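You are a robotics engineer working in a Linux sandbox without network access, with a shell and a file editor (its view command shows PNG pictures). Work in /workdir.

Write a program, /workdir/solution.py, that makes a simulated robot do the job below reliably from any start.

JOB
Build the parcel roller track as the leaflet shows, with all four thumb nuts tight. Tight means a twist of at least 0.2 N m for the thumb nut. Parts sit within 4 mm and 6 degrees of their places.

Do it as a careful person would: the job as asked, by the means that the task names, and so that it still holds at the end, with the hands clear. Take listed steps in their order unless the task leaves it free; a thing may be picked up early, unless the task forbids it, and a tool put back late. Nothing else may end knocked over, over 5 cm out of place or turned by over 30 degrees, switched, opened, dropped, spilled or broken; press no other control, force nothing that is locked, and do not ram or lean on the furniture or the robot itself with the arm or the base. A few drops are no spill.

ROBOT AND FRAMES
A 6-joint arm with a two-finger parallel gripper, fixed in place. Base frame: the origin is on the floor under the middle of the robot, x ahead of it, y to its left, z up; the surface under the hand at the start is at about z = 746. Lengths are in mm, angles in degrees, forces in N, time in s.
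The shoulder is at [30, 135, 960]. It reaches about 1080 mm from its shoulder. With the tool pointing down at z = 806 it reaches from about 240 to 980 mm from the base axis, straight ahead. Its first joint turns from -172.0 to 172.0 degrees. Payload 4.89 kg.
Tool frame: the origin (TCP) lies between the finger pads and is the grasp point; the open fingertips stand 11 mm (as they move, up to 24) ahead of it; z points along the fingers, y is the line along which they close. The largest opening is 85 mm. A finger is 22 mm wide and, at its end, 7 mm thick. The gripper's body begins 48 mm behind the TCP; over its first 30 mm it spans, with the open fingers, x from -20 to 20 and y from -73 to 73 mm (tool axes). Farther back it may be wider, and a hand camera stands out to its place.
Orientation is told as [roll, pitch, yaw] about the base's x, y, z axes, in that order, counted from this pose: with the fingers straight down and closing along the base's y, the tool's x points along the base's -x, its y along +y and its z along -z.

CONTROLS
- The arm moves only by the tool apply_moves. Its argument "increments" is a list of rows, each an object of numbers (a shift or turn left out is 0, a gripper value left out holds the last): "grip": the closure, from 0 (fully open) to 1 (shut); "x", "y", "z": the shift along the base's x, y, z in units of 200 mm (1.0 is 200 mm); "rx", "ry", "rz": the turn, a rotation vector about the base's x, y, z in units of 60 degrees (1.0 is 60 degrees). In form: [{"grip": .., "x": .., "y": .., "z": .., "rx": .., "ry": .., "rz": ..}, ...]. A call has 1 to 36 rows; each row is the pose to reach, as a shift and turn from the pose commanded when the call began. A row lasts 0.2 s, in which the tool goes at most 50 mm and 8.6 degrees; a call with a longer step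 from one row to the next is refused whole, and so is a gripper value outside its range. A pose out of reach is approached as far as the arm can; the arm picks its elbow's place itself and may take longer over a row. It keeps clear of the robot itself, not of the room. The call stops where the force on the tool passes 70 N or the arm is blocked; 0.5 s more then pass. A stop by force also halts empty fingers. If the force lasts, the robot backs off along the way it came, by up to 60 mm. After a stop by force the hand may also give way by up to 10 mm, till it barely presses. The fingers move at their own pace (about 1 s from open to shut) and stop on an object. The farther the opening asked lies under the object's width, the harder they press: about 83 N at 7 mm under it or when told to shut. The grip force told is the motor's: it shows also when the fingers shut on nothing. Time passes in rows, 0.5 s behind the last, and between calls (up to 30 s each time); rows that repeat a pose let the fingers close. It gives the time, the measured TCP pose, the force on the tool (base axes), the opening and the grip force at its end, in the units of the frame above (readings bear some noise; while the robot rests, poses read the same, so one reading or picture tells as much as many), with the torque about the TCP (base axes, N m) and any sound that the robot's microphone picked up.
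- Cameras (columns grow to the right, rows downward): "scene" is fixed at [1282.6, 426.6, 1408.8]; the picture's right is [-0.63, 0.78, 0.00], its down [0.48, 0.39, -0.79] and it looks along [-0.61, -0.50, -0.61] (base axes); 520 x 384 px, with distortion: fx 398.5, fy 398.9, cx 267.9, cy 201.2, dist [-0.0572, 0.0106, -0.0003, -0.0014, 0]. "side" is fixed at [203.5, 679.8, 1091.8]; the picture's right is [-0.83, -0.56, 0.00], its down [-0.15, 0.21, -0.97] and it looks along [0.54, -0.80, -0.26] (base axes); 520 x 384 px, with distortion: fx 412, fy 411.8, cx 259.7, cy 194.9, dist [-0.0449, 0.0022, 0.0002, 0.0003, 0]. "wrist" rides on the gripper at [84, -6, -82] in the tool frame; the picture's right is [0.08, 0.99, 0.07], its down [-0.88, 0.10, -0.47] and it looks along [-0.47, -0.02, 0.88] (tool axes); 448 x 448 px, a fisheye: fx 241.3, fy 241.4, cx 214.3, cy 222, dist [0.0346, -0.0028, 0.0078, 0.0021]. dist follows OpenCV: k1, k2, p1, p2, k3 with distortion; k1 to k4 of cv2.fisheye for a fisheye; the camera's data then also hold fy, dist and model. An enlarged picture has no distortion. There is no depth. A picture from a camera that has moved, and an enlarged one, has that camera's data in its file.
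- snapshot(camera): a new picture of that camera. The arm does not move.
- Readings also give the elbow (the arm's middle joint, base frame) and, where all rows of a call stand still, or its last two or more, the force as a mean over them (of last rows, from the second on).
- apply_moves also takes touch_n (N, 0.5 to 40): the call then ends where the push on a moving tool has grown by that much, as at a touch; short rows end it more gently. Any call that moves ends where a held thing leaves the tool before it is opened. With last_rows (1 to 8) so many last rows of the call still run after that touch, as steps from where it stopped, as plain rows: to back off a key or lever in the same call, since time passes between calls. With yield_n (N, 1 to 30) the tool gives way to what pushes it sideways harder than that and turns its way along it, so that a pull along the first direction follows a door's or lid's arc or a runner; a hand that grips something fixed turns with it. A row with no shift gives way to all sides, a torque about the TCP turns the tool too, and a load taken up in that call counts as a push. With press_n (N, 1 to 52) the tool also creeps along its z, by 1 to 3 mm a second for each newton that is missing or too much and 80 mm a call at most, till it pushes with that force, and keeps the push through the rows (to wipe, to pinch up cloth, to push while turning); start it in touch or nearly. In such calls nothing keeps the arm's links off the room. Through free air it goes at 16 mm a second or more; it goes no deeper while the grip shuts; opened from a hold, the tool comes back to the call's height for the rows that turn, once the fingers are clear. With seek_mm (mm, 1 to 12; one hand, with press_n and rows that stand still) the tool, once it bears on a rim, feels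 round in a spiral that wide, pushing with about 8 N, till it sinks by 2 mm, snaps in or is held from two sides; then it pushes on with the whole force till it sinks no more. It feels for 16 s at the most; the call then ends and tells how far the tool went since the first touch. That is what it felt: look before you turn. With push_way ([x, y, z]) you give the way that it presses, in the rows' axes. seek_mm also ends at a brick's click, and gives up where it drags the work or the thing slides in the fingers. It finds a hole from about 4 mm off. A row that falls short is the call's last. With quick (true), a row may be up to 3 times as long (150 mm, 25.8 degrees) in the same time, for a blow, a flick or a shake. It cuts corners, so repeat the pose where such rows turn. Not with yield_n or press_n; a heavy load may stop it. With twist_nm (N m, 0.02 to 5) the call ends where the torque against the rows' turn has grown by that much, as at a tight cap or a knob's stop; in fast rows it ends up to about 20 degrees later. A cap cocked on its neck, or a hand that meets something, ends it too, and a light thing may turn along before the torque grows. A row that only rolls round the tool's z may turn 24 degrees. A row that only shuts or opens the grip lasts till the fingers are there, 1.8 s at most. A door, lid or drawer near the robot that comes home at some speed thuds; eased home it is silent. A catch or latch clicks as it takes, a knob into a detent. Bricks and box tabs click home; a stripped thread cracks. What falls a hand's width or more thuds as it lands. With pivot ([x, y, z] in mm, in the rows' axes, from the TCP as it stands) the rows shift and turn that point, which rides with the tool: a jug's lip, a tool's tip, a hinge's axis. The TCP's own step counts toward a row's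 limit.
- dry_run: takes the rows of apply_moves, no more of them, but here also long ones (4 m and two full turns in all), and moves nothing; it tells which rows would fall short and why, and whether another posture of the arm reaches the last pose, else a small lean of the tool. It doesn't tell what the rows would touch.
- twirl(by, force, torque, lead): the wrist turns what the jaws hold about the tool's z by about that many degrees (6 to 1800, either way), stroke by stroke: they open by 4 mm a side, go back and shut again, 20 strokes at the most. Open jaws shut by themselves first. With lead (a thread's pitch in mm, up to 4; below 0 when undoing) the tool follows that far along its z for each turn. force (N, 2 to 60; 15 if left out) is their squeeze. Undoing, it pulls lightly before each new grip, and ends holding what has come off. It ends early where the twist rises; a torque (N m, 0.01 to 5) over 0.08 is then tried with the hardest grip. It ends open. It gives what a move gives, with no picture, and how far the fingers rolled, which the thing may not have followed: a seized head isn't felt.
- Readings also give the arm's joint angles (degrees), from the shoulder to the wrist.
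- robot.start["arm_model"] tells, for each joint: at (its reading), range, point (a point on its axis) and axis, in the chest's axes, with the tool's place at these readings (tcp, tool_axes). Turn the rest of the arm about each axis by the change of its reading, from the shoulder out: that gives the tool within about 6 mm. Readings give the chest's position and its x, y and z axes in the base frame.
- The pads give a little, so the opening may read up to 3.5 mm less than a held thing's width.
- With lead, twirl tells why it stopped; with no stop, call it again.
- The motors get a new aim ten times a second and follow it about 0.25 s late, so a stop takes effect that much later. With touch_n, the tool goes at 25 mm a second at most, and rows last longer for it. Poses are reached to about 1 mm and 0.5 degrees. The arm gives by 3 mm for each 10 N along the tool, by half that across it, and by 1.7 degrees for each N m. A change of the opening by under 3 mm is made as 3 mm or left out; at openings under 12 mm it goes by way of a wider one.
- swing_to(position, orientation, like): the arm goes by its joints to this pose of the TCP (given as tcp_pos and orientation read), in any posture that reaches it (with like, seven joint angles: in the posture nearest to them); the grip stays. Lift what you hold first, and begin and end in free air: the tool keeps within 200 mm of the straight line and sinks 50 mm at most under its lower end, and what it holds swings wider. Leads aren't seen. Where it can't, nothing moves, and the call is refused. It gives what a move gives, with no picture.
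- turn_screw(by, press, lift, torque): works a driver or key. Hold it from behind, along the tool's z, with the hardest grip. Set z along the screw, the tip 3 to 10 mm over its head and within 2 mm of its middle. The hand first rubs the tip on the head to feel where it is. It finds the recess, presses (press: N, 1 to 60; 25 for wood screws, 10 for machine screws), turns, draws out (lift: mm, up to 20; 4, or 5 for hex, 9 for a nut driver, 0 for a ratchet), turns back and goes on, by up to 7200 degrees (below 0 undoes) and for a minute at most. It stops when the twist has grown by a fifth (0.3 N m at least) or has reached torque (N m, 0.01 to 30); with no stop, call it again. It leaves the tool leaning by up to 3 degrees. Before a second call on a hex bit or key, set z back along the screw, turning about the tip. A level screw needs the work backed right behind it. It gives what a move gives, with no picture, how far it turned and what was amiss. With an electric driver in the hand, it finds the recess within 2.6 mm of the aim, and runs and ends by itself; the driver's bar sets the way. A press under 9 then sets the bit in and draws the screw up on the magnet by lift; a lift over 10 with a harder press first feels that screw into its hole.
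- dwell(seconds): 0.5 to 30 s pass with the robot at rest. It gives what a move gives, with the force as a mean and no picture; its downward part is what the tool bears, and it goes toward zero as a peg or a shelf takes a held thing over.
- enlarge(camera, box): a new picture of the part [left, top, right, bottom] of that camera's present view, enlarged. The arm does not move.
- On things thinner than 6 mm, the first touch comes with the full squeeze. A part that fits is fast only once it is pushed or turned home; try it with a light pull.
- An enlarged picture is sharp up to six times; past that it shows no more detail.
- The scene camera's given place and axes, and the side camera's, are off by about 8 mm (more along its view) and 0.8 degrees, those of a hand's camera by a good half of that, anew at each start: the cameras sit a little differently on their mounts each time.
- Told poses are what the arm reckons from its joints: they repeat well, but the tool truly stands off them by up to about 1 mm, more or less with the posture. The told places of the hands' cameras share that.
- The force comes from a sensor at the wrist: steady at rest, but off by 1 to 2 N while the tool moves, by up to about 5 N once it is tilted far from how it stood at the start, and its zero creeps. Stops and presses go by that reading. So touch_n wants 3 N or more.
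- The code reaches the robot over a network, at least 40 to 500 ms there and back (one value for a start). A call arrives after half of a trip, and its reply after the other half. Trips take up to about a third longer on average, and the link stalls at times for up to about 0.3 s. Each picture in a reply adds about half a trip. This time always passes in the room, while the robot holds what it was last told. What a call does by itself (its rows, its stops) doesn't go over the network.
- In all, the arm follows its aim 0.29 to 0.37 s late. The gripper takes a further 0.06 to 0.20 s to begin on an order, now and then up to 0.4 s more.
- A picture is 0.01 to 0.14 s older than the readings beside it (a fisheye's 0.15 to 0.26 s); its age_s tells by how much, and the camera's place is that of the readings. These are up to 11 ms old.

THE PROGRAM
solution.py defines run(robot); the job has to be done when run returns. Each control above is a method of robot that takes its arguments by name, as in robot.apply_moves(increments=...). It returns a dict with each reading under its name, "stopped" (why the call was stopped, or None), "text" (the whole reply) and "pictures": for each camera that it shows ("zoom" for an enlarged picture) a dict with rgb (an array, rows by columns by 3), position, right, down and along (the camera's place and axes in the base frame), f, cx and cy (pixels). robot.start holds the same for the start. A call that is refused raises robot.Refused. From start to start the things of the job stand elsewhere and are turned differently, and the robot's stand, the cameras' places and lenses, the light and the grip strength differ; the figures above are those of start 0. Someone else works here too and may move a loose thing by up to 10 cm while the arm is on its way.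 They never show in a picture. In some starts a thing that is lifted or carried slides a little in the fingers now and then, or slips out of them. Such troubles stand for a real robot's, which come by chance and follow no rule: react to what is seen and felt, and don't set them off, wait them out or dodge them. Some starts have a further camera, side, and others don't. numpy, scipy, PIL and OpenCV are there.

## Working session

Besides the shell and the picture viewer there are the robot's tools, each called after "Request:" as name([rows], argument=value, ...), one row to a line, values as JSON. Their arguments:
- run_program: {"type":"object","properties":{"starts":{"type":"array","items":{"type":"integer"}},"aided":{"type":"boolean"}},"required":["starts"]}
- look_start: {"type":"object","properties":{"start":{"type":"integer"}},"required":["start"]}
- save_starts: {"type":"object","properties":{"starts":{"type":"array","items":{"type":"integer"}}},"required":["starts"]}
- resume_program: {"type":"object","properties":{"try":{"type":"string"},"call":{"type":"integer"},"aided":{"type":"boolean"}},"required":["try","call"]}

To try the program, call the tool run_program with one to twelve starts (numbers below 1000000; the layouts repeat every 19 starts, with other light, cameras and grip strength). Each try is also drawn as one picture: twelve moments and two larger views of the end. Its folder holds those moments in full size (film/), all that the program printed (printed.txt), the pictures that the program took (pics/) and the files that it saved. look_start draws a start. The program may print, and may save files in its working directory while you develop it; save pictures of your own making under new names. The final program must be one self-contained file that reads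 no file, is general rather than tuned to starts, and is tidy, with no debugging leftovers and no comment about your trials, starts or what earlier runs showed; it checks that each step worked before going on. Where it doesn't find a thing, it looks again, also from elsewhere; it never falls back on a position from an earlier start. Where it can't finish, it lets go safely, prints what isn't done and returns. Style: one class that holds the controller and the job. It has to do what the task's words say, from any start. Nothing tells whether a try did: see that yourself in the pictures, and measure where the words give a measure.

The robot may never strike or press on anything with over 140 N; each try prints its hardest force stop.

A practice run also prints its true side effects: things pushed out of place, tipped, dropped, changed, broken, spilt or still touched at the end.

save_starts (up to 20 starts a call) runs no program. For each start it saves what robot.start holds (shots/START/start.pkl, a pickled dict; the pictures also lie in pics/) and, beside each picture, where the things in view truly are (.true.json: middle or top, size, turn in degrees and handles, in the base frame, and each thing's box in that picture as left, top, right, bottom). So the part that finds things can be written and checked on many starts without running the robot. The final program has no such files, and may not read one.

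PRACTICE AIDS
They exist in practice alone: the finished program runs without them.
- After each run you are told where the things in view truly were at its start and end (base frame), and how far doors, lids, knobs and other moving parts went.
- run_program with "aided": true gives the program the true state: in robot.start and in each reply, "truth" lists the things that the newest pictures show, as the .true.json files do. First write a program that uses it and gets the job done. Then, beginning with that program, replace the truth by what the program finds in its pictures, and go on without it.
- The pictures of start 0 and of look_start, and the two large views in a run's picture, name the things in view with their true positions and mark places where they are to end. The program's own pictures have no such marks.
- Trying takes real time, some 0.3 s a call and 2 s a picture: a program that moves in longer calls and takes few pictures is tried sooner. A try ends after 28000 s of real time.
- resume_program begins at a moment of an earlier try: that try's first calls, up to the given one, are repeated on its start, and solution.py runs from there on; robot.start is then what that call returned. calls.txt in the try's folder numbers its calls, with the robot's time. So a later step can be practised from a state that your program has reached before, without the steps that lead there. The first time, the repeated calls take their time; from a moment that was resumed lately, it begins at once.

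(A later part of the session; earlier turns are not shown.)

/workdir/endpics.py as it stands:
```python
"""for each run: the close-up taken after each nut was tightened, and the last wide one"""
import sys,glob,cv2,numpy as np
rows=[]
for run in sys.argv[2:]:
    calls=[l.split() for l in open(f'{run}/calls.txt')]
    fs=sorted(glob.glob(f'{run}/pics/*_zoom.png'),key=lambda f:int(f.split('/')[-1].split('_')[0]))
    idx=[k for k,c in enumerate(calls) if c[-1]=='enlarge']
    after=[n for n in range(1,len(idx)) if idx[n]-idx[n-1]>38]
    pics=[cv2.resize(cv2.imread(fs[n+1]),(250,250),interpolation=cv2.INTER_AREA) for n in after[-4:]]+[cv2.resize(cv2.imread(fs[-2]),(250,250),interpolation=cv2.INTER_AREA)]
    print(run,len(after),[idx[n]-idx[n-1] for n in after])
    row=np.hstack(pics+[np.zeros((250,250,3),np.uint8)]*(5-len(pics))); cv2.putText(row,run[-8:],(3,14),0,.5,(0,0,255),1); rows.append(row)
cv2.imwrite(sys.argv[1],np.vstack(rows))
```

Request:
run_program(starts=[70,71,72,73,1234,77777,500500,999001,20480,4244,310013,864200])

```text
start 70: the program ran to its end; ended at 1424 s after 786 calls; force stops 0; side effects: none; picture: runs/032_start70/film.png
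truly, at the start (base frame, mm): track frame middle [652.0, -10.0, 792.0], turned -89.0 degrees; steel roller middle [440.0, 280.0, 774.0], turned 15.0 degrees; steel roller middle [482.0, 291.0, 774.0], turned 15.0 degrees; steel roller middle [565.0, 312.0, 774.0], turned 15.0 degrees; steel roller middle [606.0, 323.0, 774.0], turned 15.0 degrees; steel roller middle [523.0, 301.0, 774.0], turned -165.0 degrees; steel roller middle [689.0, 344.0, 774.0], turned -164.0 degrees; brake roller middle [648.0, 334.0, 774.0], turned -165.0 degrees; steel roller middle [731.0, 355.0, 774.0], turned 15.0 degrees; spacer middle [516.0, -417.0, 784.0], turned 67.0 degrees; spacer middle [523.0, -385.0, 784.0], turned -7.0 degrees; spacer middle [574.0, -366.0, 784.0], turned 12.0 degrees; spacer middle [677.0, -441.0, 784.0], turned -170.0 degrees; guide rail middle [649.0, -237.0, 775.0], turned 176.0 degrees; guide rail middle [662.0, -322.0, 775.0], turned -8.0 degrees; end stop middle [776.0, -422.0, 795.0], turned 97.0 degrees
truly, at the end (base frame, mm): track frame middle [650.0, -6.0, 792.0], turned -91.0 degrees; steel roller middle [652.0, 34.0, 786.0], turned -91.0 degrees; steel roller middle [651.0, 77.0, 786.0], turned -91.0 degrees; steel roller middle [651.0, -52.0, 786.0], turned -90.0 degrees; steel roller middle [650.0, -138.0, 786.0], turned -91.0 degrees; steel roller middle [651.0, -9.0, 786.0], turned 89.0 degrees; steel roller middle [652.0, 120.0, 786.0], turned 89.0 degrees; brake roller middle [649.0, -95.0, 786.0], turned 89.0 degrees; steel roller middle [653.0, 163.0, 786.0], turned -91.0 degrees; spacer middle [570.0, 112.0, 784.0], turned 141.0 degrees; spacer middle [566.0, -123.0, 784.0], turned 67.0 degrees; spacer middle [730.0, -125.0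, 784.0], turned 56.0 degrees; spacer middle [733.0, 110.0, 784.0], turned -125.0 degrees; guide rail middle [569.0, -5.0, 814.0], turned 89.0 degrees; guide rail middle [732.0, -7.0, 814.0], turned -91.0 degrees; end stop middle [650.0, -178.0, 801.0], turned 89.0 degrees
The roller track is built, with all four thumb nuts tight.

start 71: the program ran to its end; ended at 1602 s after 882 calls; force stops 0; side effects: none; picture: runs/032_start71/film.png
truly, at the start (base frame, mm): track frame middle [606.0, 6.0, 791.0], turned -101.0 degrees; steel roller middle [409.0, 373.0, 774.0], turned -15.0 degrees; steel roller middle [447.0, 363.0, 774.0], turned -15.0 degrees; steel roller middle [524.0, 343.0, 774.0], turned -15.0 degrees; steel roller middle [562.0, 333.0, 774.0], turned -15.0 degrees; steel roller middle [601.0, 322.0, 774.0], turned -15.0 degrees; steel roller middle [485.0, 353.0, 774.0], turned -15.0 degrees; brake roller middle [639.0, 312.0, 774.0], turned -15.0 degrees; steel roller middle [677.0, 302.0, 774.0], turned -14.0 degrees; spacer middle [400.0, -232.0, 776.0], turned 54.0 degrees; spacer middle [411.0, -444.0, 776.0], turned 10.0 degrees; spacer middle [533.0, -417.0, 784.0], turned -57.0 degrees; spacer middle [563.0, -400.0, 784.0], turned -106.0 degrees; guide rail middle [588.0, -241.0, 775.0], turned -3.0 degrees; guide rail middle [572.0, -303.0, 775.0], turned -178.0 degrees; end stop middle [665.0, -419.0, 794.0], turned 87.0 degrees
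truly, at the end (base frame, mm): track frame middle [596.0, 6.0, 791.0], turned -100.0 degrees; steel roller middle [625.0, 160.0, 786.0], turned -100.0 degrees; steel roller middle [618.0, 121.0, 786.0], turned -100.0 degrees; steel roller middle [604.0, 43.0, 786.0], turned -100.0 degrees; steel roller middle [596.0, 4.0, 786.0], turned -100.0 degrees; steel roller middle [589.0, -35.0, 786.0], turned -100.0 degrees; steel roller middle [611.0, 82.0, 786.0], turned 80.0 degrees; brake roller middle [582.0, -74.0, 786.0], turned -100.0 degrees; steel roller middle [576.0, -114.0, 786.0], turned -100.0 degrees; spacer middle [652.0, -114.0, 784.0], turned 104.0 degrees; spacer middle [690.0, 100.0, 784.0], turned 58.0 degrees; spacer middle [540.0, 127.0, 784.0], turned -52.0 degrees; spacer middle [502.0, -88.0, 784.0], turned -131.0 degrees; guide rail middle [671.0, -7.0, 811.0], turned -100.0 degrees; guide rail middle [522.0, 19.0, 811.0], turned 80.0 degrees; end stop middle [568.0, -150.0, 800.0], turned 80.0 degrees
The roller track is built, with all four thumb nuts tight.

start 72: the program ran to its end; ended at 1532 s after 831 calls; force stops 0; side effects: none; picture: runs/032_start72/film.png
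truly, at the start (base frame, mm): track frame middle [660.0, -61.0, 796.0], turned -104.0 degrees; steel roller middle [484.0, 289.0, 779.0], turned -15.0 degrees; steel roller middle [522.0, 278.0, 779.0], turned -16.0 degrees; steel roller middle [600.0, 258.0, 779.0], turned -15.0 degrees; steel roller middle [638.0, 248.0, 779.0], turned -15.0 degrees; steel roller middle [561.0, 268.0, 779.0], turned 165.0 degrees; steel roller middle [716.0, 227.0, 779.0], turned -15.0 degrees; brake roller middle [677.0, 237.0, 779.0], turned 165.0 degrees; steel roller middle [754.0, 217.0, 779.0], turned -15.0 degrees; spacer middle [428.0, -524.0, 781.0], turned 83.0 degrees; spacer middle [497.0, -459.0, 789.0], turned 35.0 degrees; spacer middle [511.0, -525.0, 789.0], turned 149.0 degrees; spacer middle [589.0, -490.0, 789.0], turned -126.0 degrees; guide rail middle [609.0, -346.0, 780.0], turned -180.0 degrees; guide rail middle [612.0, -393.0, 780.0], turned 179.0 degrees; end stop middle [696.0, -511.0, 799.0], turned 89.0 degrees
truly, at the end (base frame, mm): track frame middle [658.0, -61.0, 796.0], turned -103.0 degrees; steel roller middle [695.0, 92.0, 791.0], turned -103.0 degrees; steel roller middle [686.0, 53.0, 791.0], turned 77.0 degrees; steel roller middle [668.0, -25.0, 791.0], turned -103.0 degrees; steel roller middle [658.0, -63.0, 791.0], turned -103.0 degrees; steel roller middle [676.0, 14.0, 791.0], turned 77.0 degrees; steel roller middle [630.0, -181.0, 791.0], turned -103.0 degrees; brake roller middle [640.0, -141.0, 791.0], turned 77.0 degrees; steel roller middle [649.0, -102.0, 791.0], turned -103.0 degrees; spacer middle [559.0, -151.0, 789.0], turned 130.0 degrees; spacer middle [609.0, 63.0, 789.0], turned 82.0 degrees; spacer middle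 [758.0, 28.0, 789.0], turned -166.0 degrees; spacer middle [707.0, -185.0, 789.0], turned -94.0 degrees; guide rail middle [732.0, -79.0, 816.0], turned 77.0 degrees; guide rail middle [585.0, -44.0, 816.0], turned 77.0 degrees; end stop middle [622.0, -217.0, 805.0], turned 77.0 degrees
Setback: the thumb nut isn't between the fingers
Setback: the thumb nut isn't where it was seen
The roller track is built, with all four thumb nuts tight.

start 73: the program ran to its end; ended at 1364 s after 807 calls; force stops 0; side effects: none; picture: runs/032_start73/film.png
truly, at the start (base frame, mm): track frame middle [704.0, 70.0, 785.0], turned -84.0 degrees; steel roller middle [448.0, 387.0, 767.0], turned -4.0 degrees; steel roller middle [489.0, 384.0, 767.0], turned -4.0 degrees; steel roller middle [572.0, 378.0, 767.0], turned -4.0 degrees; steel roller middle [613.0, 375.0, 767.0], turned -4.0 degrees; steel roller middle [530.0, 381.0, 767.0], turned 176.0 degrees; steel roller middle [695.0, 369.0, 767.0], turned -4.0 degrees; brake roller middle [654.0, 372.0, 767.0], turned 176.0 degrees; steel roller middle [737.0, 365.0, 767.0], turned -4.0 degrees; spacer middle [525.0, -364.0, 778.0], turned -140.0 degrees; spacer middle [589.0, -359.0, 778.0], turned 87.0 degrees; spacer middle [616.0, -340.0, 778.0], turned -5.0 degrees; spacer middle [657.0, -341.0, 778.0], turned -2.0 degrees; guide rail middle [685.0, -174.0, 769.0], turned -5.0 degrees; guide rail middle [653.0, -230.0, 769.0], turned 173.0 degrees; end stop middle [767.0, -352.0, 788.0], turned 91.0 degrees
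truly, at the end (base frame, mm): track frame middle [704.0, 70.0, 785.0], turned -84.0 degrees; steel roller middle [689.0, 232.0, 779.0], turned -85.0 degrees; steel roller middle [693.0, 191.0, 779.0], turned 96.0 degrees; steel roller middle [701.0, 109.0, 779.0], turned 96.0 degrees; steel roller middle [705.0, 68.0, 779.0], turned -84.0 degrees; steel roller middle [696.0, 150.0, 779.0], turned 96.0 degrees; steel roller middle [716.0, -56.0, 779.0], turned -85.0 degrees; brake roller middle [712.0, -15.0, 779.0], turned 96.0 degrees; steel roller middle [709.0, 27.0, 779.0], turned -84.0 degrees; spacer middle [772.0, 190.0, 777.0], turned -89.0 degrees; spacer middle [615.0, 175.0, 777.0], turned 93.0 degrees; spacer middle [636.0, -50.0, 777.0], turned -18.0 degrees; spacer middle [794.0, -35.0, 777.0], turned 27.0 degrees; guide rail middle [626.0, 63.0, 806.0], turned -85.0 degrees; guide rail middle [783.0, 77.0, 806.0], turned 95.0 degrees; end stop middle [720.0, -95.0, 794.0], turned 96.0 degrees
The roller track is built, with all four thumb nuts tight.

start 1234: the program ran to its end; ended at 1530 s after 803 calls; force stops 0; side effects: none; picture: runs/032_start1234/film.png
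truly, at the start (base frame, mm): track frame middle [577.0, -249.0, 782.0], turned -112.0 degrees; steel roller middle [586.0, 46.0, 765.0], turned 169.0 degrees; steel roller middle [548.0, 53.0, 765.0], turned -11.0 degrees; steel roller middle [625.0, 38.0, 765.0], turned -11.0 degrees; steel roller middle [664.0, 31.0, 765.0], turned -11.0 degrees; steel roller middle [703.0, 24.0, 765.0], turned -11.0 degrees; steel roller middle [741.0, 16.0, 765.0], turned -11.0 degrees; brake roller middle [509.0, 60.0, 765.0], turned 169.0 degrees; steel roller middle [780.0, 9.0, 765.0], turned -11.0 degrees; spacer middle [313.0, -577.0, 775.0], turned 122.0 degrees; spacer middle [307.0, -644.0, 753.0], turned -6.0 degrees; spacer middle [389.0, -604.0, 775.0], turned -21.0 degrees; spacer middle [449.0, -620.0, 775.0], turned 101.0 degrees; guide rail middle [502.0, -466.0, 766.0], turned 167.0 degrees; guide rail middle [463.0, -531.0, 766.0], turned 162.0 degrees; end stop middle [535.0, -643.0, 785.0], turned 71.0 degrees
truly, at the end (base frame, mm): track frame middle [577.0, -249.0, 782.0], turned -112.0 degrees; steel roller middle [620.0, -141.0, 777.0], turned 68.0 degrees; steel roller middle [634.0, -104.0, 777.0], turned -112.0 degrees; steel roller middle [605.0, -178.0, 777.0], turned 68.0 degrees; steel roller middle [590.0, -214.0, 777.0], turned 68.0 degrees; steel roller middle [576.0, -251.0, 777.0], turned 68.0 degrees; steel roller middle [562.0, -288.0, 777.0], turned 68.0 degrees; brake roller middle [547.0, -325.0, 777.0], turned 68.0 degrees; steel roller middle [531.0, -361.0, 777.0], turned -112.0 degrees; spacer middle [547.0, -121.0, 775.0], turned 176.0 degrees; spacer middle [467.0, -321.0, 775.0], turned -135.0 degrees; spacer middle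 [606.0, -377.0, 775.0], turned 33.0 degrees; spacer middle [687.0, -176.0, 775.0], turned 138.0 degrees; guide rail middle [507.0, -221.0, 802.0], turned 68.0 degrees; guide rail middle [646.0, -277.0, 802.0], turned 68.0 degrees; end stop middle [519.0, -395.0, 791.0], turned 68.0 degrees
Setback: the fingers met something beside the spacer
The roller track is built, with all four thumb nuts tight.

start 77777: the program ran to its end; ended at 1496 s after 846 calls; force stops 0; side effects: none; picture: runs/032_start77777/film.png
truly, at the start (base frame, mm): track frame middle [671.0, 32.0, 797.0], turned -88.0 degrees; steel roller middle [558.0, 398.0, 780.0], turned -14.0 degrees; steel roller middle [596.0, 388.0, 780.0], turned -14.0 degrees; steel roller middle [674.0, 369.0, 780.0], turned 166.0 degrees; steel roller middle [712.0, 359.0, 780.0], turned -14.0 degrees; steel roller middle [751.0, 349.0, 780.0], turned -14.0 degrees; steel roller middle [635.0, 379.0, 780.0], turned -14.0 degrees; brake roller middle [790.0, 339.0, 780.0], turned -14.0 degrees; steel roller middle [828.0, 329.0, 780.0], turned -14.0 degrees; spacer middle [501.0, -376.0, 790.0], turned -165.0 degrees; spacer middle [487.0, -412.0, 790.0], turned 60.0 degrees; spacer middle [544.0, -342.0, 790.0], turned 73.0 degrees; spacer middle [583.0, -397.0, 790.0], turned 150.0 degrees; guide rail middle [626.0, -219.0, 776.0], turned -170.0 degrees; guide rail middle [595.0, -299.0, 781.0], turned 176.0 degrees; end stop middle [691.0, -428.0, 800.0], turned 84.0 degrees
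truly, at the end (base frame, mm): track frame middle [670.0, 32.0, 797.0], turned -88.0 degrees; steel roller middle [665.0, 189.0, 792.0], turned -88.0 degrees; steel roller middle [666.0, 149.0, 792.0], turned 92.0 degrees; steel roller middle [669.0, 70.0, 792.0], turned 92.0 degrees; steel roller middle [670.0, 30.0, 792.0], turned 92.0 degrees; steel roller middle [672.0, -10.0, 792.0], turned -88.0 degrees; steel roller middle [668.0, 109.0, 792.0], turned -88.0 degrees; brake roller middle [673.0, -51.0, 792.0], turned -88.0 degrees; steel roller middle [675.0, -91.0, 792.0], turned -88.0 degrees; spacer middle [590.0, 138.0, 790.0], turned -72.0 degrees; spacer middle [750.0, -75.0, 790.0], turned 116.0 degrees; spacer middle [598.0, -80.0, 790.0], turned 117.0 degrees; spacer middle [743.0, 144.0, 790.0], turned -148.0 degrees; guide rail middle [594.0, 29.0, 817.0], turned 92.0 degrees; guide rail middle [746.0, 36.0, 817.0], turned 92.0 degrees; end stop middle [675.0, -128.0, 806.0], turned 92.0 degrees
Setback: the thumb nut isn't between the fingers
Setback: the thumb nut isn't where it was seen
The roller track is built, with all four thumb nuts tight.

start 500500: the program ran to its end; ended at 1693 s after 848 calls; force stops 0; side effects: none; picture: runs/032_start500500/film.png
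truly, at the start (base frame, mm): track frame middle [681.0, 129.0, 781.0], turned -68.0 degrees; steel roller middle [455.0, 407.0, 764.0], turned 11.0 degrees; steel roller middle [494.0, 431.0, 764.0], turned 11.0 degrees; steel roller middle [571.0, 446.0, 764.0], turned 11.0 degrees; steel roller middle [609.0, 453.0, 764.0], turned 11.0 degrees; steel roller middle [648.0, 461.0, 764.0], turned 11.0 degrees; steel roller middle [686.0, 468.0, 764.0], turned 11.0 degrees; brake roller middle [533.0, 438.0, 764.0], turned 11.0 degrees; steel roller middle [725.0, 475.0, 764.0], turned 11.0 degrees; spacer middle [614.0, -350.0, 766.0], turned -124.0 degrees; spacer middle [721.0, -316.0, 774.0], turned 78.0 degrees; spacer middle [576.0, -223.0, 766.0], turned -32.0 degrees; spacer middle [830.0, -235.0, 774.0], turned 131.0 degrees; guide rail middle [744.0, -118.0, 765.0], turned -162.0 degrees; guide rail middle [761.0, -191.0, 765.0], turned -158.0 degrees; end stop middle [881.0, -266.0, 784.0], turned 112.0 degrees
truly, at the end (base frame, mm): track frame middle [681.0, 129.0, 781.0], turned -68.0 degrees; steel roller middle [624.0, 272.0, 775.0], turned -68.0 degrees; steel roller middle [638.0, 236.0, 775.0], turned -68.0 degrees; steel roller middle [726.0, 17.0, 775.0], turned -68.0 degrees; steel roller middle [696.0, 90.0, 775.0], turned -68.0 degrees; steel roller middle [682.0, 127.0, 775.0], turned -68.0 degrees; steel roller middle [667.0, 163.0, 775.0], turned -68.0 degrees; brake roller middle [711.0, 53.0, 775.0], turned -68.0 degrees; steel roller middle [652.0, 199.0, 775.0], turned -68.0 degrees; spacer middle [710.0, 256.0, 773.0], turned -57.0 degrees; spacer middle [651.0, 1.0, 773.0], turned 144.0 degrees; spacer middle [572.0, 200.0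, 773.0], turned 20.0 degrees; spacer middle [790.0, 56.0, 773.0], turned -179.0 degrees; guide rail middle [750.0, 156.0, 800.0], turned 112.0 degrees; guide rail middle [612.0, 100.0, 800.0], turned 112.0 degrees; end stop middle [739.0, -17.0, 789.0], turned 112.0 degrees
Setback: the guide rail has slipped out of the fingers
Setback: the thumb nut isn't between the fingers
Setback: the thumb nut isn't where it was seen
The roller track is built, with all four thumb nuts tight.

start 999001: the program ran to its end; ended at 1448 s after 856 calls; force stops 0; side effects: none; picture: runs/032_start999001/film.png
truly, at the start (base frame, mm): track frame middle [694.0, -120.0, 786.0], turned 91.0 degrees; steel roller middle [554.0, 167.0, 768.0], turned 14.0 degrees; steel roller middle [595.0, 178.0, 768.0], turned 14.0 degrees; steel roller middle [678.0, 199.0, 768.0], turned 14.0 degrees; steel roller middle [719.0, 209.0, 768.0], turned 14.0 degrees; steel roller middle [761.0, 219.0, 768.0], turned 14.0 degrees; steel roller middle [637.0, 188.0, 768.0], turned 14.0 degrees; brake roller middle [802.0, 230.0, 768.0], turned 14.0 degrees; steel roller middle [843.0, 240.0, 768.0], turned 14.0 degrees; spacer middle [523.0, -560.0, 778.0], turned 177.0 degrees; spacer middle [566.0, -573.0, 778.0], turned -164.0 degrees; spacer middle [604.0, -543.0, 778.0], turned -171.0 degrees; spacer middle [656.0, -555.0, 778.0], turned -16.0 degrees; guide rail middle [689.0, -350.0, 769.0], turned -1.0 degrees; guide rail middle [650.0, -434.0, 769.0], turned 172.0 degrees; end stop middle [773.0, -546.0, 789.0], turned 93.0 degrees
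truly, at the end (base frame, mm): track frame middle [693.0, -120.0, 786.0], turned 92.0 degrees; steel roller middle [694.0, -160.0, 780.0], turned 92.0 degrees; steel roller middle [694.0, -118.0, 780.0], turned 92.0 degrees; steel roller middle [697.0, -245.0, 780.0], turned 92.0 degrees; steel roller middle [698.0, -288.0, 780.0], turned 92.0 degrees; steel roller middle [692.0, -75.0, 780.0], turned -89.0 degrees; steel roller middle [696.0, -203.0, 780.0], turned 92.0 degrees; brake roller middle [691.0, -32.0, 780.0], turned 92.0 degrees; steel roller middle [691.0, 10.0, 780.0], turned 92.0 degrees; spacer middle [772.0, -1.0, 778.0], turned -121.0 degrees; spacer middle [616.0, -239.0, 778.0], turned -103.0 degrees; spacer middle [609.0, -6.0, 778.0], turned -110.0 degrees; spacer middle [777.0, -235.0, 778.0], turned 10.0 degrees; guide rail middle [612.0, -122.0, 807.0], turned -88.0 degrees; guide rail middle [775.0, -118.0, 807.0], turned 91.0 degrees; end stop middle [690.0, 50.0, 795.0], turned 91.0 degrees
Setback: the thumb nut isn't between the fingers
Setback: the thumb nut isn't where it was seen
Setback: the thumb nut has slipped out of the fingers
The roller track is built, with all four thumb nuts tight.

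start 20480: the program ran to its end; ended at 1585 s after 822 calls; force stops 0; side effects: none; picture: runs/032_start20480/film.png
truly, at the start (base frame, mm): track frame middle [672.0, 24.0, 795.0], turned -93.0 degrees; steel roller middle [705.0, 320.0, 778.0], turned 6.0 degrees; steel roller middle [509.0, 299.0, 778.0], turned 6.0 degrees; steel roller middle [587.0, 308.0, 778.0], turned 6.0 degrees; steel roller middle [627.0, 312.0, 778.0], turned 6.0 degrees; steel roller middle [467.0, 312.0, 778.0], turned -176.0 degrees; steel roller middle [548.0, 304.0, 778.0], turned 6.0 degrees; brake roller middle [666.0, 316.0, 778.0], turned -174.0 degrees; steel roller middle [745.0, 324.0, 778.0], turned 6.0 degrees; spacer middle [541.0, -386.0, 788.0], turned -112.0 degrees; spacer middle [593.0, -361.0, 788.0], turned 51.0 degrees; spacer middle [495.0, -364.0, 780.0], turned 157.0 degrees; spacer middle [678.0, -406.0, 788.0], turned 88.0 degrees; guide rail middle [726.0, -239.0, 779.0], turned 172.0 degrees; guide rail middle [719.0, -296.0, 779.0], turned 175.0 degrees; end stop middle [776.0, -418.0, 798.0], turned 80.0 degrees
truly, at the end (base frame, mm): track frame middle [671.0, 24.0, 795.0], turned -93.0 degrees; steel roller middle [671.0, 21.0, 790.0], turned -93.0 degrees; steel roller middle [676.0, 100.0, 790.0], turned -93.0 degrees; steel roller middle [670.0, -18.0, 790.0], turned 87.0 degrees; steel roller middle [665.0, -98.0, 790.0], turned 87.0 degrees; steel roller middle [674.0, 61.0, 790.0], turned 87.0 degrees; steel roller middle [677.0, 140.0, 790.0], turned -93.0 degrees; brake roller middle [667.0, -58.0, 790.0], turned 87.0 degrees; steel roller middle [679.0, 179.0, 790.0], turned -93.0 degrees; spacer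 middle [741.0, -88.0, 788.0], turned -70.0 degrees; spacer middle [590.0, -80.0, 788.0], turned 129.0 degrees; spacer middle [753.0, 128.0, 788.0], turned -161.0 degrees; spacer middle [601.0, 136.0, 788.0], turned 130.0 degrees; guide rail middle [747.0, 19.0, 815.0], turned 87.0 degrees; guide rail middle [596.0, 28.0, 815.0], turned 87.0 degrees; end stop middle [663.0, -134.0, 804.0], turned 87.0 degrees
Setback: the end stop has slipped out of the fingers
Setback: the guide rail has slipped out of the fingers
Setback: the guide rail has slipped out of the fingers
The roller track is built, with all four thumb nuts tight.

start 4244: the program ran to its end; ended at 1516 s after 777 calls; force stops 0; side effects: none; picture: runs/032_start4244/film.png
truly, at the start (base frame, mm): track frame middle [764.0, 73.0, 785.0], turned -74.0 degrees; steel roller middle [692.0, 405.0, 768.0], turned -154.0 degrees; steel roller middle [540.0, 332.0, 768.0], turned 26.0 degrees; steel roller middle [502.0, 314.0, 768.0], turned 26.0 degrees; steel roller middle [654.0, 387.0, 768.0], turned 26.0 degrees; steel roller middle [578.0, 350.0, 768.0], turned -154.0 degrees; steel roller middle [731.0, 423.0, 768.0], turned 26.0 degrees; brake roller middle [616.0, 368.0, 768.0], turned 26.0 degrees; steel roller middle [769.0, 442.0, 768.0], turned 26.0 degrees; spacer middle [629.0, -363.0, 770.0], turned 91.0 degrees; spacer middle [721.0, -370.0, 778.0], turned -80.0 degrees; spacer middle [776.0, -393.0, 778.0], turned 32.0 degrees; spacer middle [900.0, -303.0, 778.0], turned 6.0 degrees; guide rail middle [759.0, -174.0, 769.0], turned -152.0 degrees; guide rail middle [762.0, -273.0, 769.0], turned -157.0 degrees; end stop middle [909.0, -331.0, 789.0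], turned 111.0 degrees
truly, at the end (base frame, mm): track frame middle [763.0, 73.0, 785.0], turned -74.0 degrees; steel roller middle [776.0, 30.0, 780.0], turned -74.0 degrees; steel roller middle [752.0, 111.0, 780.0], turned -73.0 degrees; steel roller middle [717.0, 232.0, 780.0], turned 107.0 degrees; steel roller middle [800.0, -51.0, 780.0], turned 106.0 degrees; steel roller middle [765.0, 71.0, 780.0], turned -74.0 degrees; steel roller middle [740.0, 152.0, 780.0], turned 107.0 degrees; brake roller middle [788.0, -10.0, 780.0], turned 107.0 degrees; steel roller middle [728.0, 192.0, 780.0], turned 107.0 degrees; spacer middle [718.0, -60.0, 778.0], turned 152.0 degrees; spacer middle [654.0, 162.0, 778.0], turned -18.0 degrees; spacer middle [807.0, 207.0, 778.0], turned 92.0 degrees; spacer middle [873.0, -15.0, 778.0], turned 52.0 degrees; guide rail middle [841.0, 97.0, 807.0], turned 106.0 degrees; guide rail middle [686.0, 51.0, 807.0], turned 106.0 degrees; end stop middle [811.0, -88.0, 795.0], turned 106.0 degrees
Setback: the thumb nut isn't between the fingers
Setback: the thumb nut isn't where it was seen
The roller track is built, with all four thumb nuts tight.

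start 310013: the program ran to its end; ended at 1540 s after 850 calls; force stops 0; side effects: none; picture: runs/032_start310013/film.png
truly, at the start (base frame, mm): track frame middle [814.0, 57.0, 788.0], turned -61.0 degrees; steel roller middle [545.0, 351.0, 770.0], turned 8.0 degrees; steel roller middle [627.0, 370.0, 770.0], turned 9.0 degrees; steel roller middle [670.0, 369.0, 770.0], turned 8.0 degrees; steel roller middle [711.0, 375.0, 770.0], turned -172.0 degrees; steel roller middle [753.0, 381.0, 770.0], turned 8.0 degrees; steel roller middle [795.0, 387.0, 770.0], turned 8.0 degrees; brake roller middle [587.0, 357.0, 770.0], turned 8.0 degrees; steel roller middle [836.0, 392.0, 770.0], turned 8.0 degrees; spacer middle [622.0, -298.0, 772.0], turned -115.0 degrees; spacer middle [742.0, -398.0, 780.0], turned -170.0 degrees; spacer middle [697.0, -437.0, 780.0], turned -24.0 degrees; spacer middle [868.0, -290.0, 780.0], turned -21.0 degrees; guide rail middle [780.0, -210.0, 771.0], turned -167.0 degrees; guide rail middle [793.0, -273.0, 771.0], turned -161.0 degrees; end stop middle [927.0, -341.0, 791.0], turned 103.0 degrees
truly, at the end (base frame, mm): track frame middle [814.0, 56.0, 788.0], turned -61.0 degrees; steel roller middle [735.0, 201.0, 782.0], turned -62.0 degrees; steel roller middle [795.0, 90.0, 782.0], turned -62.0 degrees; steel roller middle [815.0, 53.0, 782.0], turned -61.0 degrees; steel roller middle [835.0, 17.0, 782.0], turned 119.0 degrees; steel roller middle [876.0, -57.0, 782.0], turned -61.0 degrees; steel roller middle [775.0, 128.0, 782.0], turned -61.0 degrees; brake roller middle [856.0, -20.0, 782.0], turned -61.0 degrees; steel roller middle [755.0, 164.0, 782.0], turned -61.0 degrees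; spacer middle [688.0, 119.0, 780.0], turned -56.0 degrees; spacer middle [799.0, -83.0, 780.0], turned -4.0 degrees; spacer middle [829.0, 195.0, 780.0], turned 50.0 degrees; spacer middle [939.0, -6.0, 780.0], turned 37.0 degrees; guide rail middle [884.0, 95.0, 809.0], turned 119.0 degrees; guide rail middle [744.0, 18.0, 809.0], turned 119.0 degrees; end stop middle [894.0, -91.0, 797.0], turned 118.0 degrees
Setback: the spacer has slipped out of the fingers
Setback: the thumb nut has slipped out of the fingers
The roller track is built, with all four thumb nuts tight.

start 864200: the program ran to its end; ended at 1381 s after 793 calls; force stops 0; side effects: none; picture: runs/032_start864200/film.png
truly, at the start (base frame, mm): track frame middle [739.0, 129.0, 780.0], turned -94.0 degrees; steel roller middle [471.0, 384.0, 763.0], turned 23.0 degrees; steel roller middle [509.0, 400.0, 763.0], turned 22.0 degrees; steel roller middle [546.0, 415.0, 763.0], turned 22.0 degrees; steel roller middle [621.0, 445.0, 763.0], turned 22.0 degrees; steel roller middle [658.0, 460.0, 763.0], turned 22.0 degrees; steel roller middle [695.0, 475.0, 763.0], turned 22.0 degrees; brake roller middle [583.0, 430.0, 763.0], turned 22.0 degrees; steel roller middle [733.0, 490.0, 763.0], turned 22.0 degrees; spacer middle [625.0, -324.0, 765.0], turned 40.0 degrees; spacer middle [653.0, -279.0, 773.0], turned 95.0 degrees; spacer middle [686.0, -310.0, 773.0], turned 127.0 degrees; spacer middle [756.0, -300.0, 773.0], turned 53.0 degrees; guide rail middle [740.0, -125.0, 764.0], turned 176.0 degrees; guide rail middle [761.0, -183.0, 764.0], turned 179.0 degrees; end stop middle [845.0, -302.0, 783.0], turned 89.0 degrees
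truly, at the end (base frame, mm): track frame middle [735.0, 127.0, 780.0], turned -96.0 degrees; steel roller middle [747.0, 245.0, 775.0], turned 84.0 degrees; steel roller middle [743.0, 205.0, 775.0], turned 85.0 degrees; steel roller middle [739.0, 165.0, 775.0], turned -96.0 degrees; steel roller middle [751.0, 285.0, 775.0], turned -96.0 degrees; steel roller middle [735.0, 125.0, 775.0], turned 84.0 degrees; steel roller middle [731.0, 85.0, 775.0], turned -96.0 degrees; brake roller middle [728.0, 45.0, 775.0], turned -96.0 degrees; steel roller middle [724.0, 4.0, 775.0], turned -95.0 degrees; spacer middle [648.0, 25.0, 773.0], turned 76.0 degrees; spacer middle [670.0, 244.0, 773.0], turned 119.0 degrees; spacer middle [800.0, 10.0, 773.0], turned 166.0 degrees; spacer middle [822.0, 230.0, 773.0], turned 76.0 degrees; guide rail middle [811.0, 119.0, 800.0], turned -96.0 degrees; guide rail middle [659.0, 135.0, 800.0], turned -96.0 degrees; end stop middle [720.0, -33.0, 789.0], turned 85.0 degrees
Setback: the fingers met something beside the thumb nut
Setback: the fingers met something beside the thumb nut
The roller track is built, with all four thumb nuts tight.
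```

```bash
cd /workdir; cat > t55.py <<'E'
import numpy as np
from scipy.optimize import least_squares,linear_sum_assignment
T={
70:"650 -6 792 -91|652 34 786;651 77 786;651 -52 786;650 -138 786;651 -9 786;652 120 786;653 163 786|649 -95 786|570 112 784;566 -123 784;730 -125 784;733 110 784|569 -5 814;732 -7 814|650 -178 801",
71:"596 6 791 -100|625 160 786;618 121 786;604 43 786;596 4 786;589 -35 786;611 82 786;576 -114 786|582 -74 786|652 -114 784;690 100 784;540 127 784;502 -88 784|671 -7 811;522 19 811|568 -150 800",
72:"658 -61 796 -103|695 92 791;686 53 791;668 -25 791;658 -63 791;676 14 791;630 -181 791;649 -102 791|640 -141 791|559 -151 789;609 63 789;758 28 789;707 -185 789|732 -79 816;585 -44 816|622 -217 805",
73:"704 70 785 -84|689 232 779;693 191 779;701 109 779;705 68 779;696 150 779;716 -56 779;709 27 779|712 -15 779|772 190 777;615 175 777;636 -50 777;794 -35 777|626 63 806;783 77 806|720 -95 794",
1234:"577 -249 782 -112|620 -141 777;634 -104 777;605 -178 777;590 -214 777;576 -251 777;562 -288 777;531 -361 777|547 -325 777|547 -121 775;467 -321 775;606 -377 775;687 -176 775|507 -221 802;646 -277 802|519 -395 791",
77777:"670 32 797 -88|665 189 792;666 149 792;669 70 792;670 30 792;672 -10 792;668 109 792;675 -91 792|673 -51 792|590 138 790;750 -75 790;598 -80 790;743 144 790|594 29 817;746 36 817|675 -128 806",
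500500:"681 129 781 -68|624 272 775;638 236 775;726 17 775;696 90 775;682 127 775;667 163 775;652 199 775|711 53 775|710 256 773;651 1 773;572 200 773;790 56 773|750 156 800;612 100 800|739 -17 789",
999001:"693 -120 786 92|694 -160 780;694 -118 780;697 -245 780;698 -288 780;692 -75 780;696 -203 780;691 10 780|691 -32 780|772 -1 778;616 -239 778;609 -6 778;777 -235 778|612 -122 807;775 -118 807|690 50 795",
20480:"671 24 795 -93|671 21 790;676 100 790;670 -18 790;665 -98 790;674 61 790;677 140 790;679 179 790|667 -58 790|741 -88 788;590 -80 788;753 128 788;601 136 788|747 19 815;596 28 815|663 -134 804",
4244:"763 73 785 -74|776 30 780;752 111 780;717 232 780;800 -51 780;765 71 780;740 152 780;728 192 780|788 -10 780|718 -60 778;654 162 778;807 207 778;873 -15 778|841 97 807;686 51 807|811 -88 795",
310013:"814 56 788 -61|735 201 782;795 90 782;815 53 782;835 17 782;876 -57 782;775 128 782;755 164 782|856 -20 782|688 119 780;799 -83 780;829 195 780;939 -6 780|884 95 809;744 18 809|894 -91 797",
864200:"735 127 780 -96|747 245 775;743 205 775;739 165 775;751 285 775;735 125 775;731 85 775;724 4 775|728 45 775|648 25 773;670 244 773;800 10 773;822 230 773|811 119 800;659 135 800|720 -33 789"}
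N=[[(-165+42*k,0,34) for k in (0,1,2,3,4,5,7)],[(87,0,34)],[(u,v,32) for u in(-115,115) for v in(-80,80)],[(0,-80,61),(0,80,61)],[(168,0,49)]]
for s,t in T.items():
    f,*G=t.split('|'); f=np.array(f.split(),float); G=[np.array([p.split() for p in g.split(';')],float) for g in G]
    def res(q):
        a=np.radians(f[3]+q[1]); R=np.array([[np.cos(a),-np.sin(a),0],[np.sin(a),np.cos(a),0],[0,0,1]]); out=[]
        for g,n in zip(G,N):
            P=(np.array(n)-[0,0,39.6])*q[0]@R.T+f[:3]; i,j=linear_sum_assignment(np.linalg.norm(g[:,None]-P,axis=2)); out.append(g[i]-P[j])
        return np.vstack(out)
    q=least_squares(lambda q:res(q).ravel(),[1,0],bounds=([.8,-.5],[1.2,.5])).x
    print(s,'size %.3f worst %.1f mm'%(q[0],np.linalg.norm(res(q),axis=1).max()))
E
python t55.py; sed -i 's/(250,250)/(200,200)/g; s/(250,250,3)/(200,200,3)/' endpics.py; python endpics.py pics/a.png $(ls -d runs/032_* | head -6); python endpics.py pics/b.png $(ls -d runs/032_* | tail -6); python -c "
import cv2,numpy as np; cv2.imwrite('pics/end032.png',np.hstack([cv2.imread('pics/a.png')[:,:800],cv2.imread('pics/b.png')[:,:800]]))"; cmp solution.py runs/032_start70/solution.py && echo same
```

```text
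70 size 1.023 worst 2.0 mm
71 size 0.947 worst 1.7 mm
72 size 0.952 worst 1.5 mm
73 size 0.985 worst 1.4 mm
1234 size 0.939 worst 1.3 mm
77777 size 0.952 worst 1.4 mm
500500 size 0.934 worst 1.6 mm
999001 size 1.015 worst 1.7 mm
20480 size 0.943 worst 1.3 mm
4244 size 1.004 worst 1.7 mm
310013 size 0.999 worst 1.1 mm
864200 size 0.958 worst 1.5 mm
runs/032_start1234 4 [86, 73, 72, 72]
runs/032_start20480 4 [73, 74, 73, 75]
runs/032_start310013 4 [82, 78, 80, 82]
runs/032_start4244 4 [70, 64, 65, 68]
runs/032_start500500 4 [86, 88, 73, 73]
runs/032_start70 4 [73, 71, 70, 77]
runs/032_start71 4 [102, 99, 101, 98]
runs/032_start72 4 [79, 78, 87, 79]
runs/032_start73 4 [86, 86, 72, 86]
runs/032_start77777 4 [82, 82, 97, 83]
runs/032_start864200 4 [72, 72, 71, 77]
runs/032_start999001 4 [89, 88, 86, 88]
same
```

View /workdir/pics/end032.png

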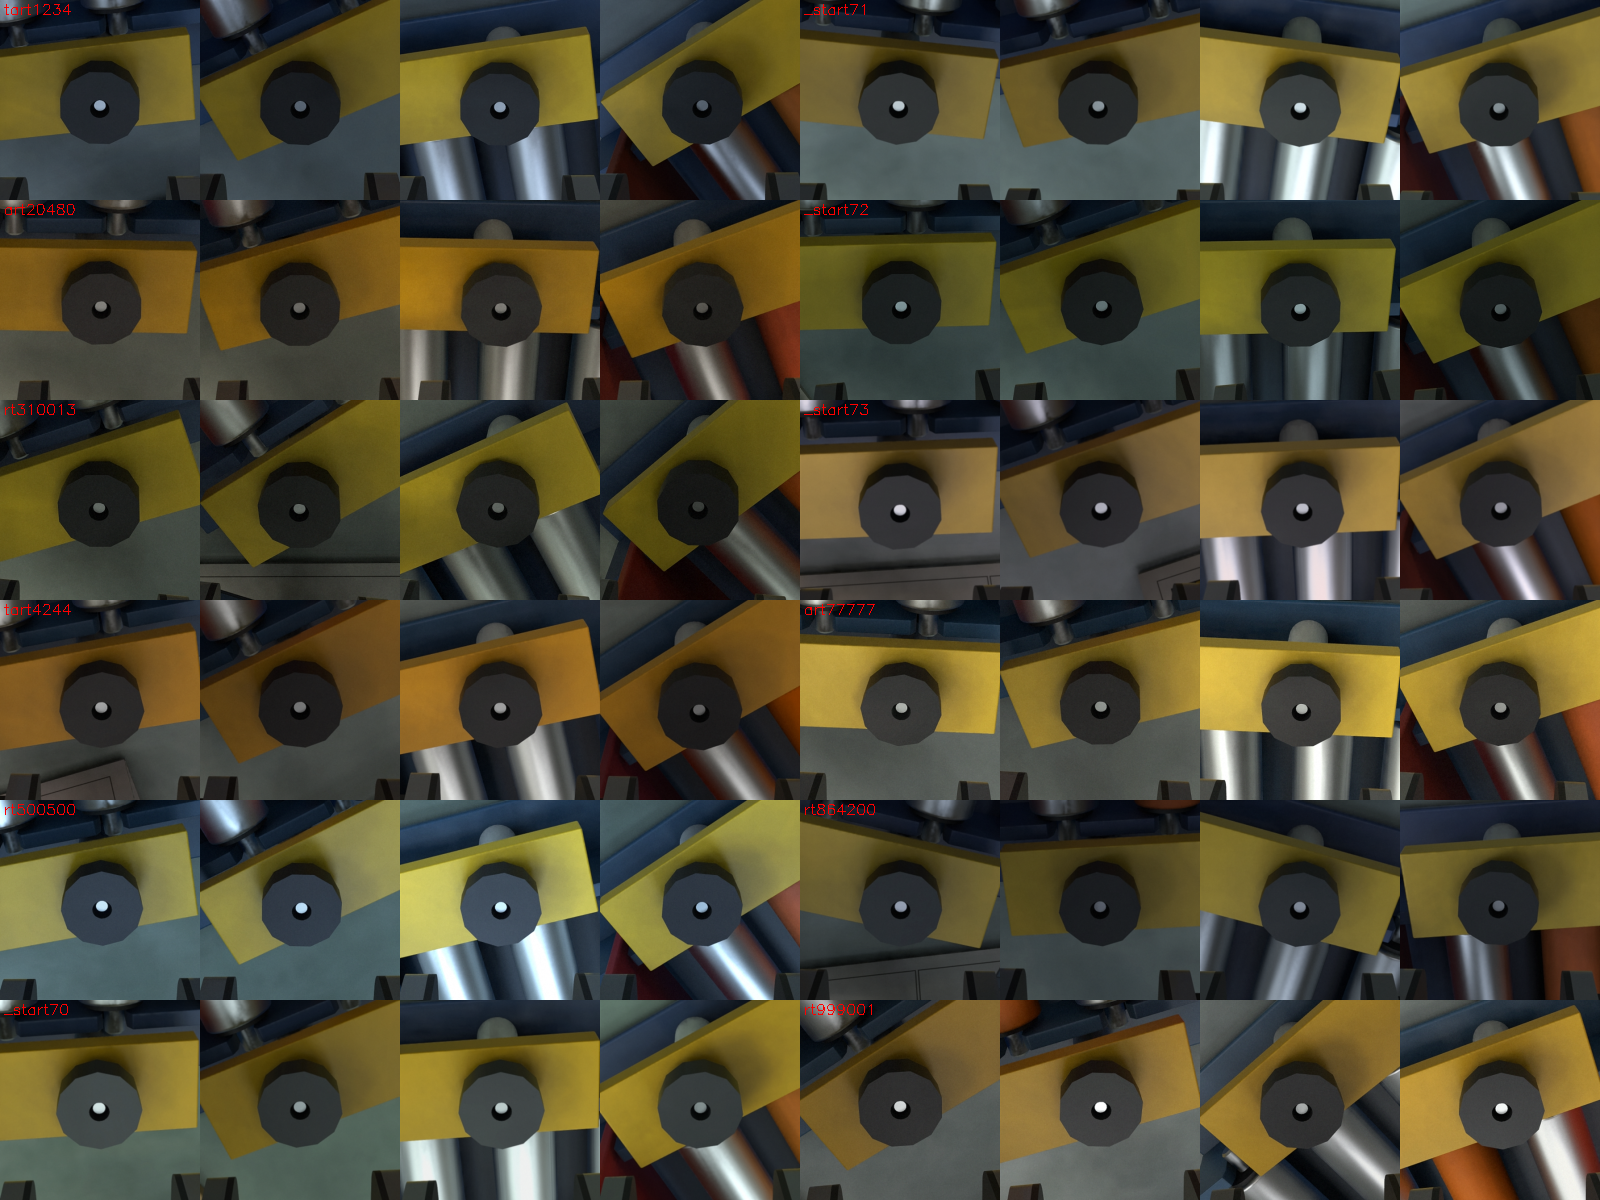

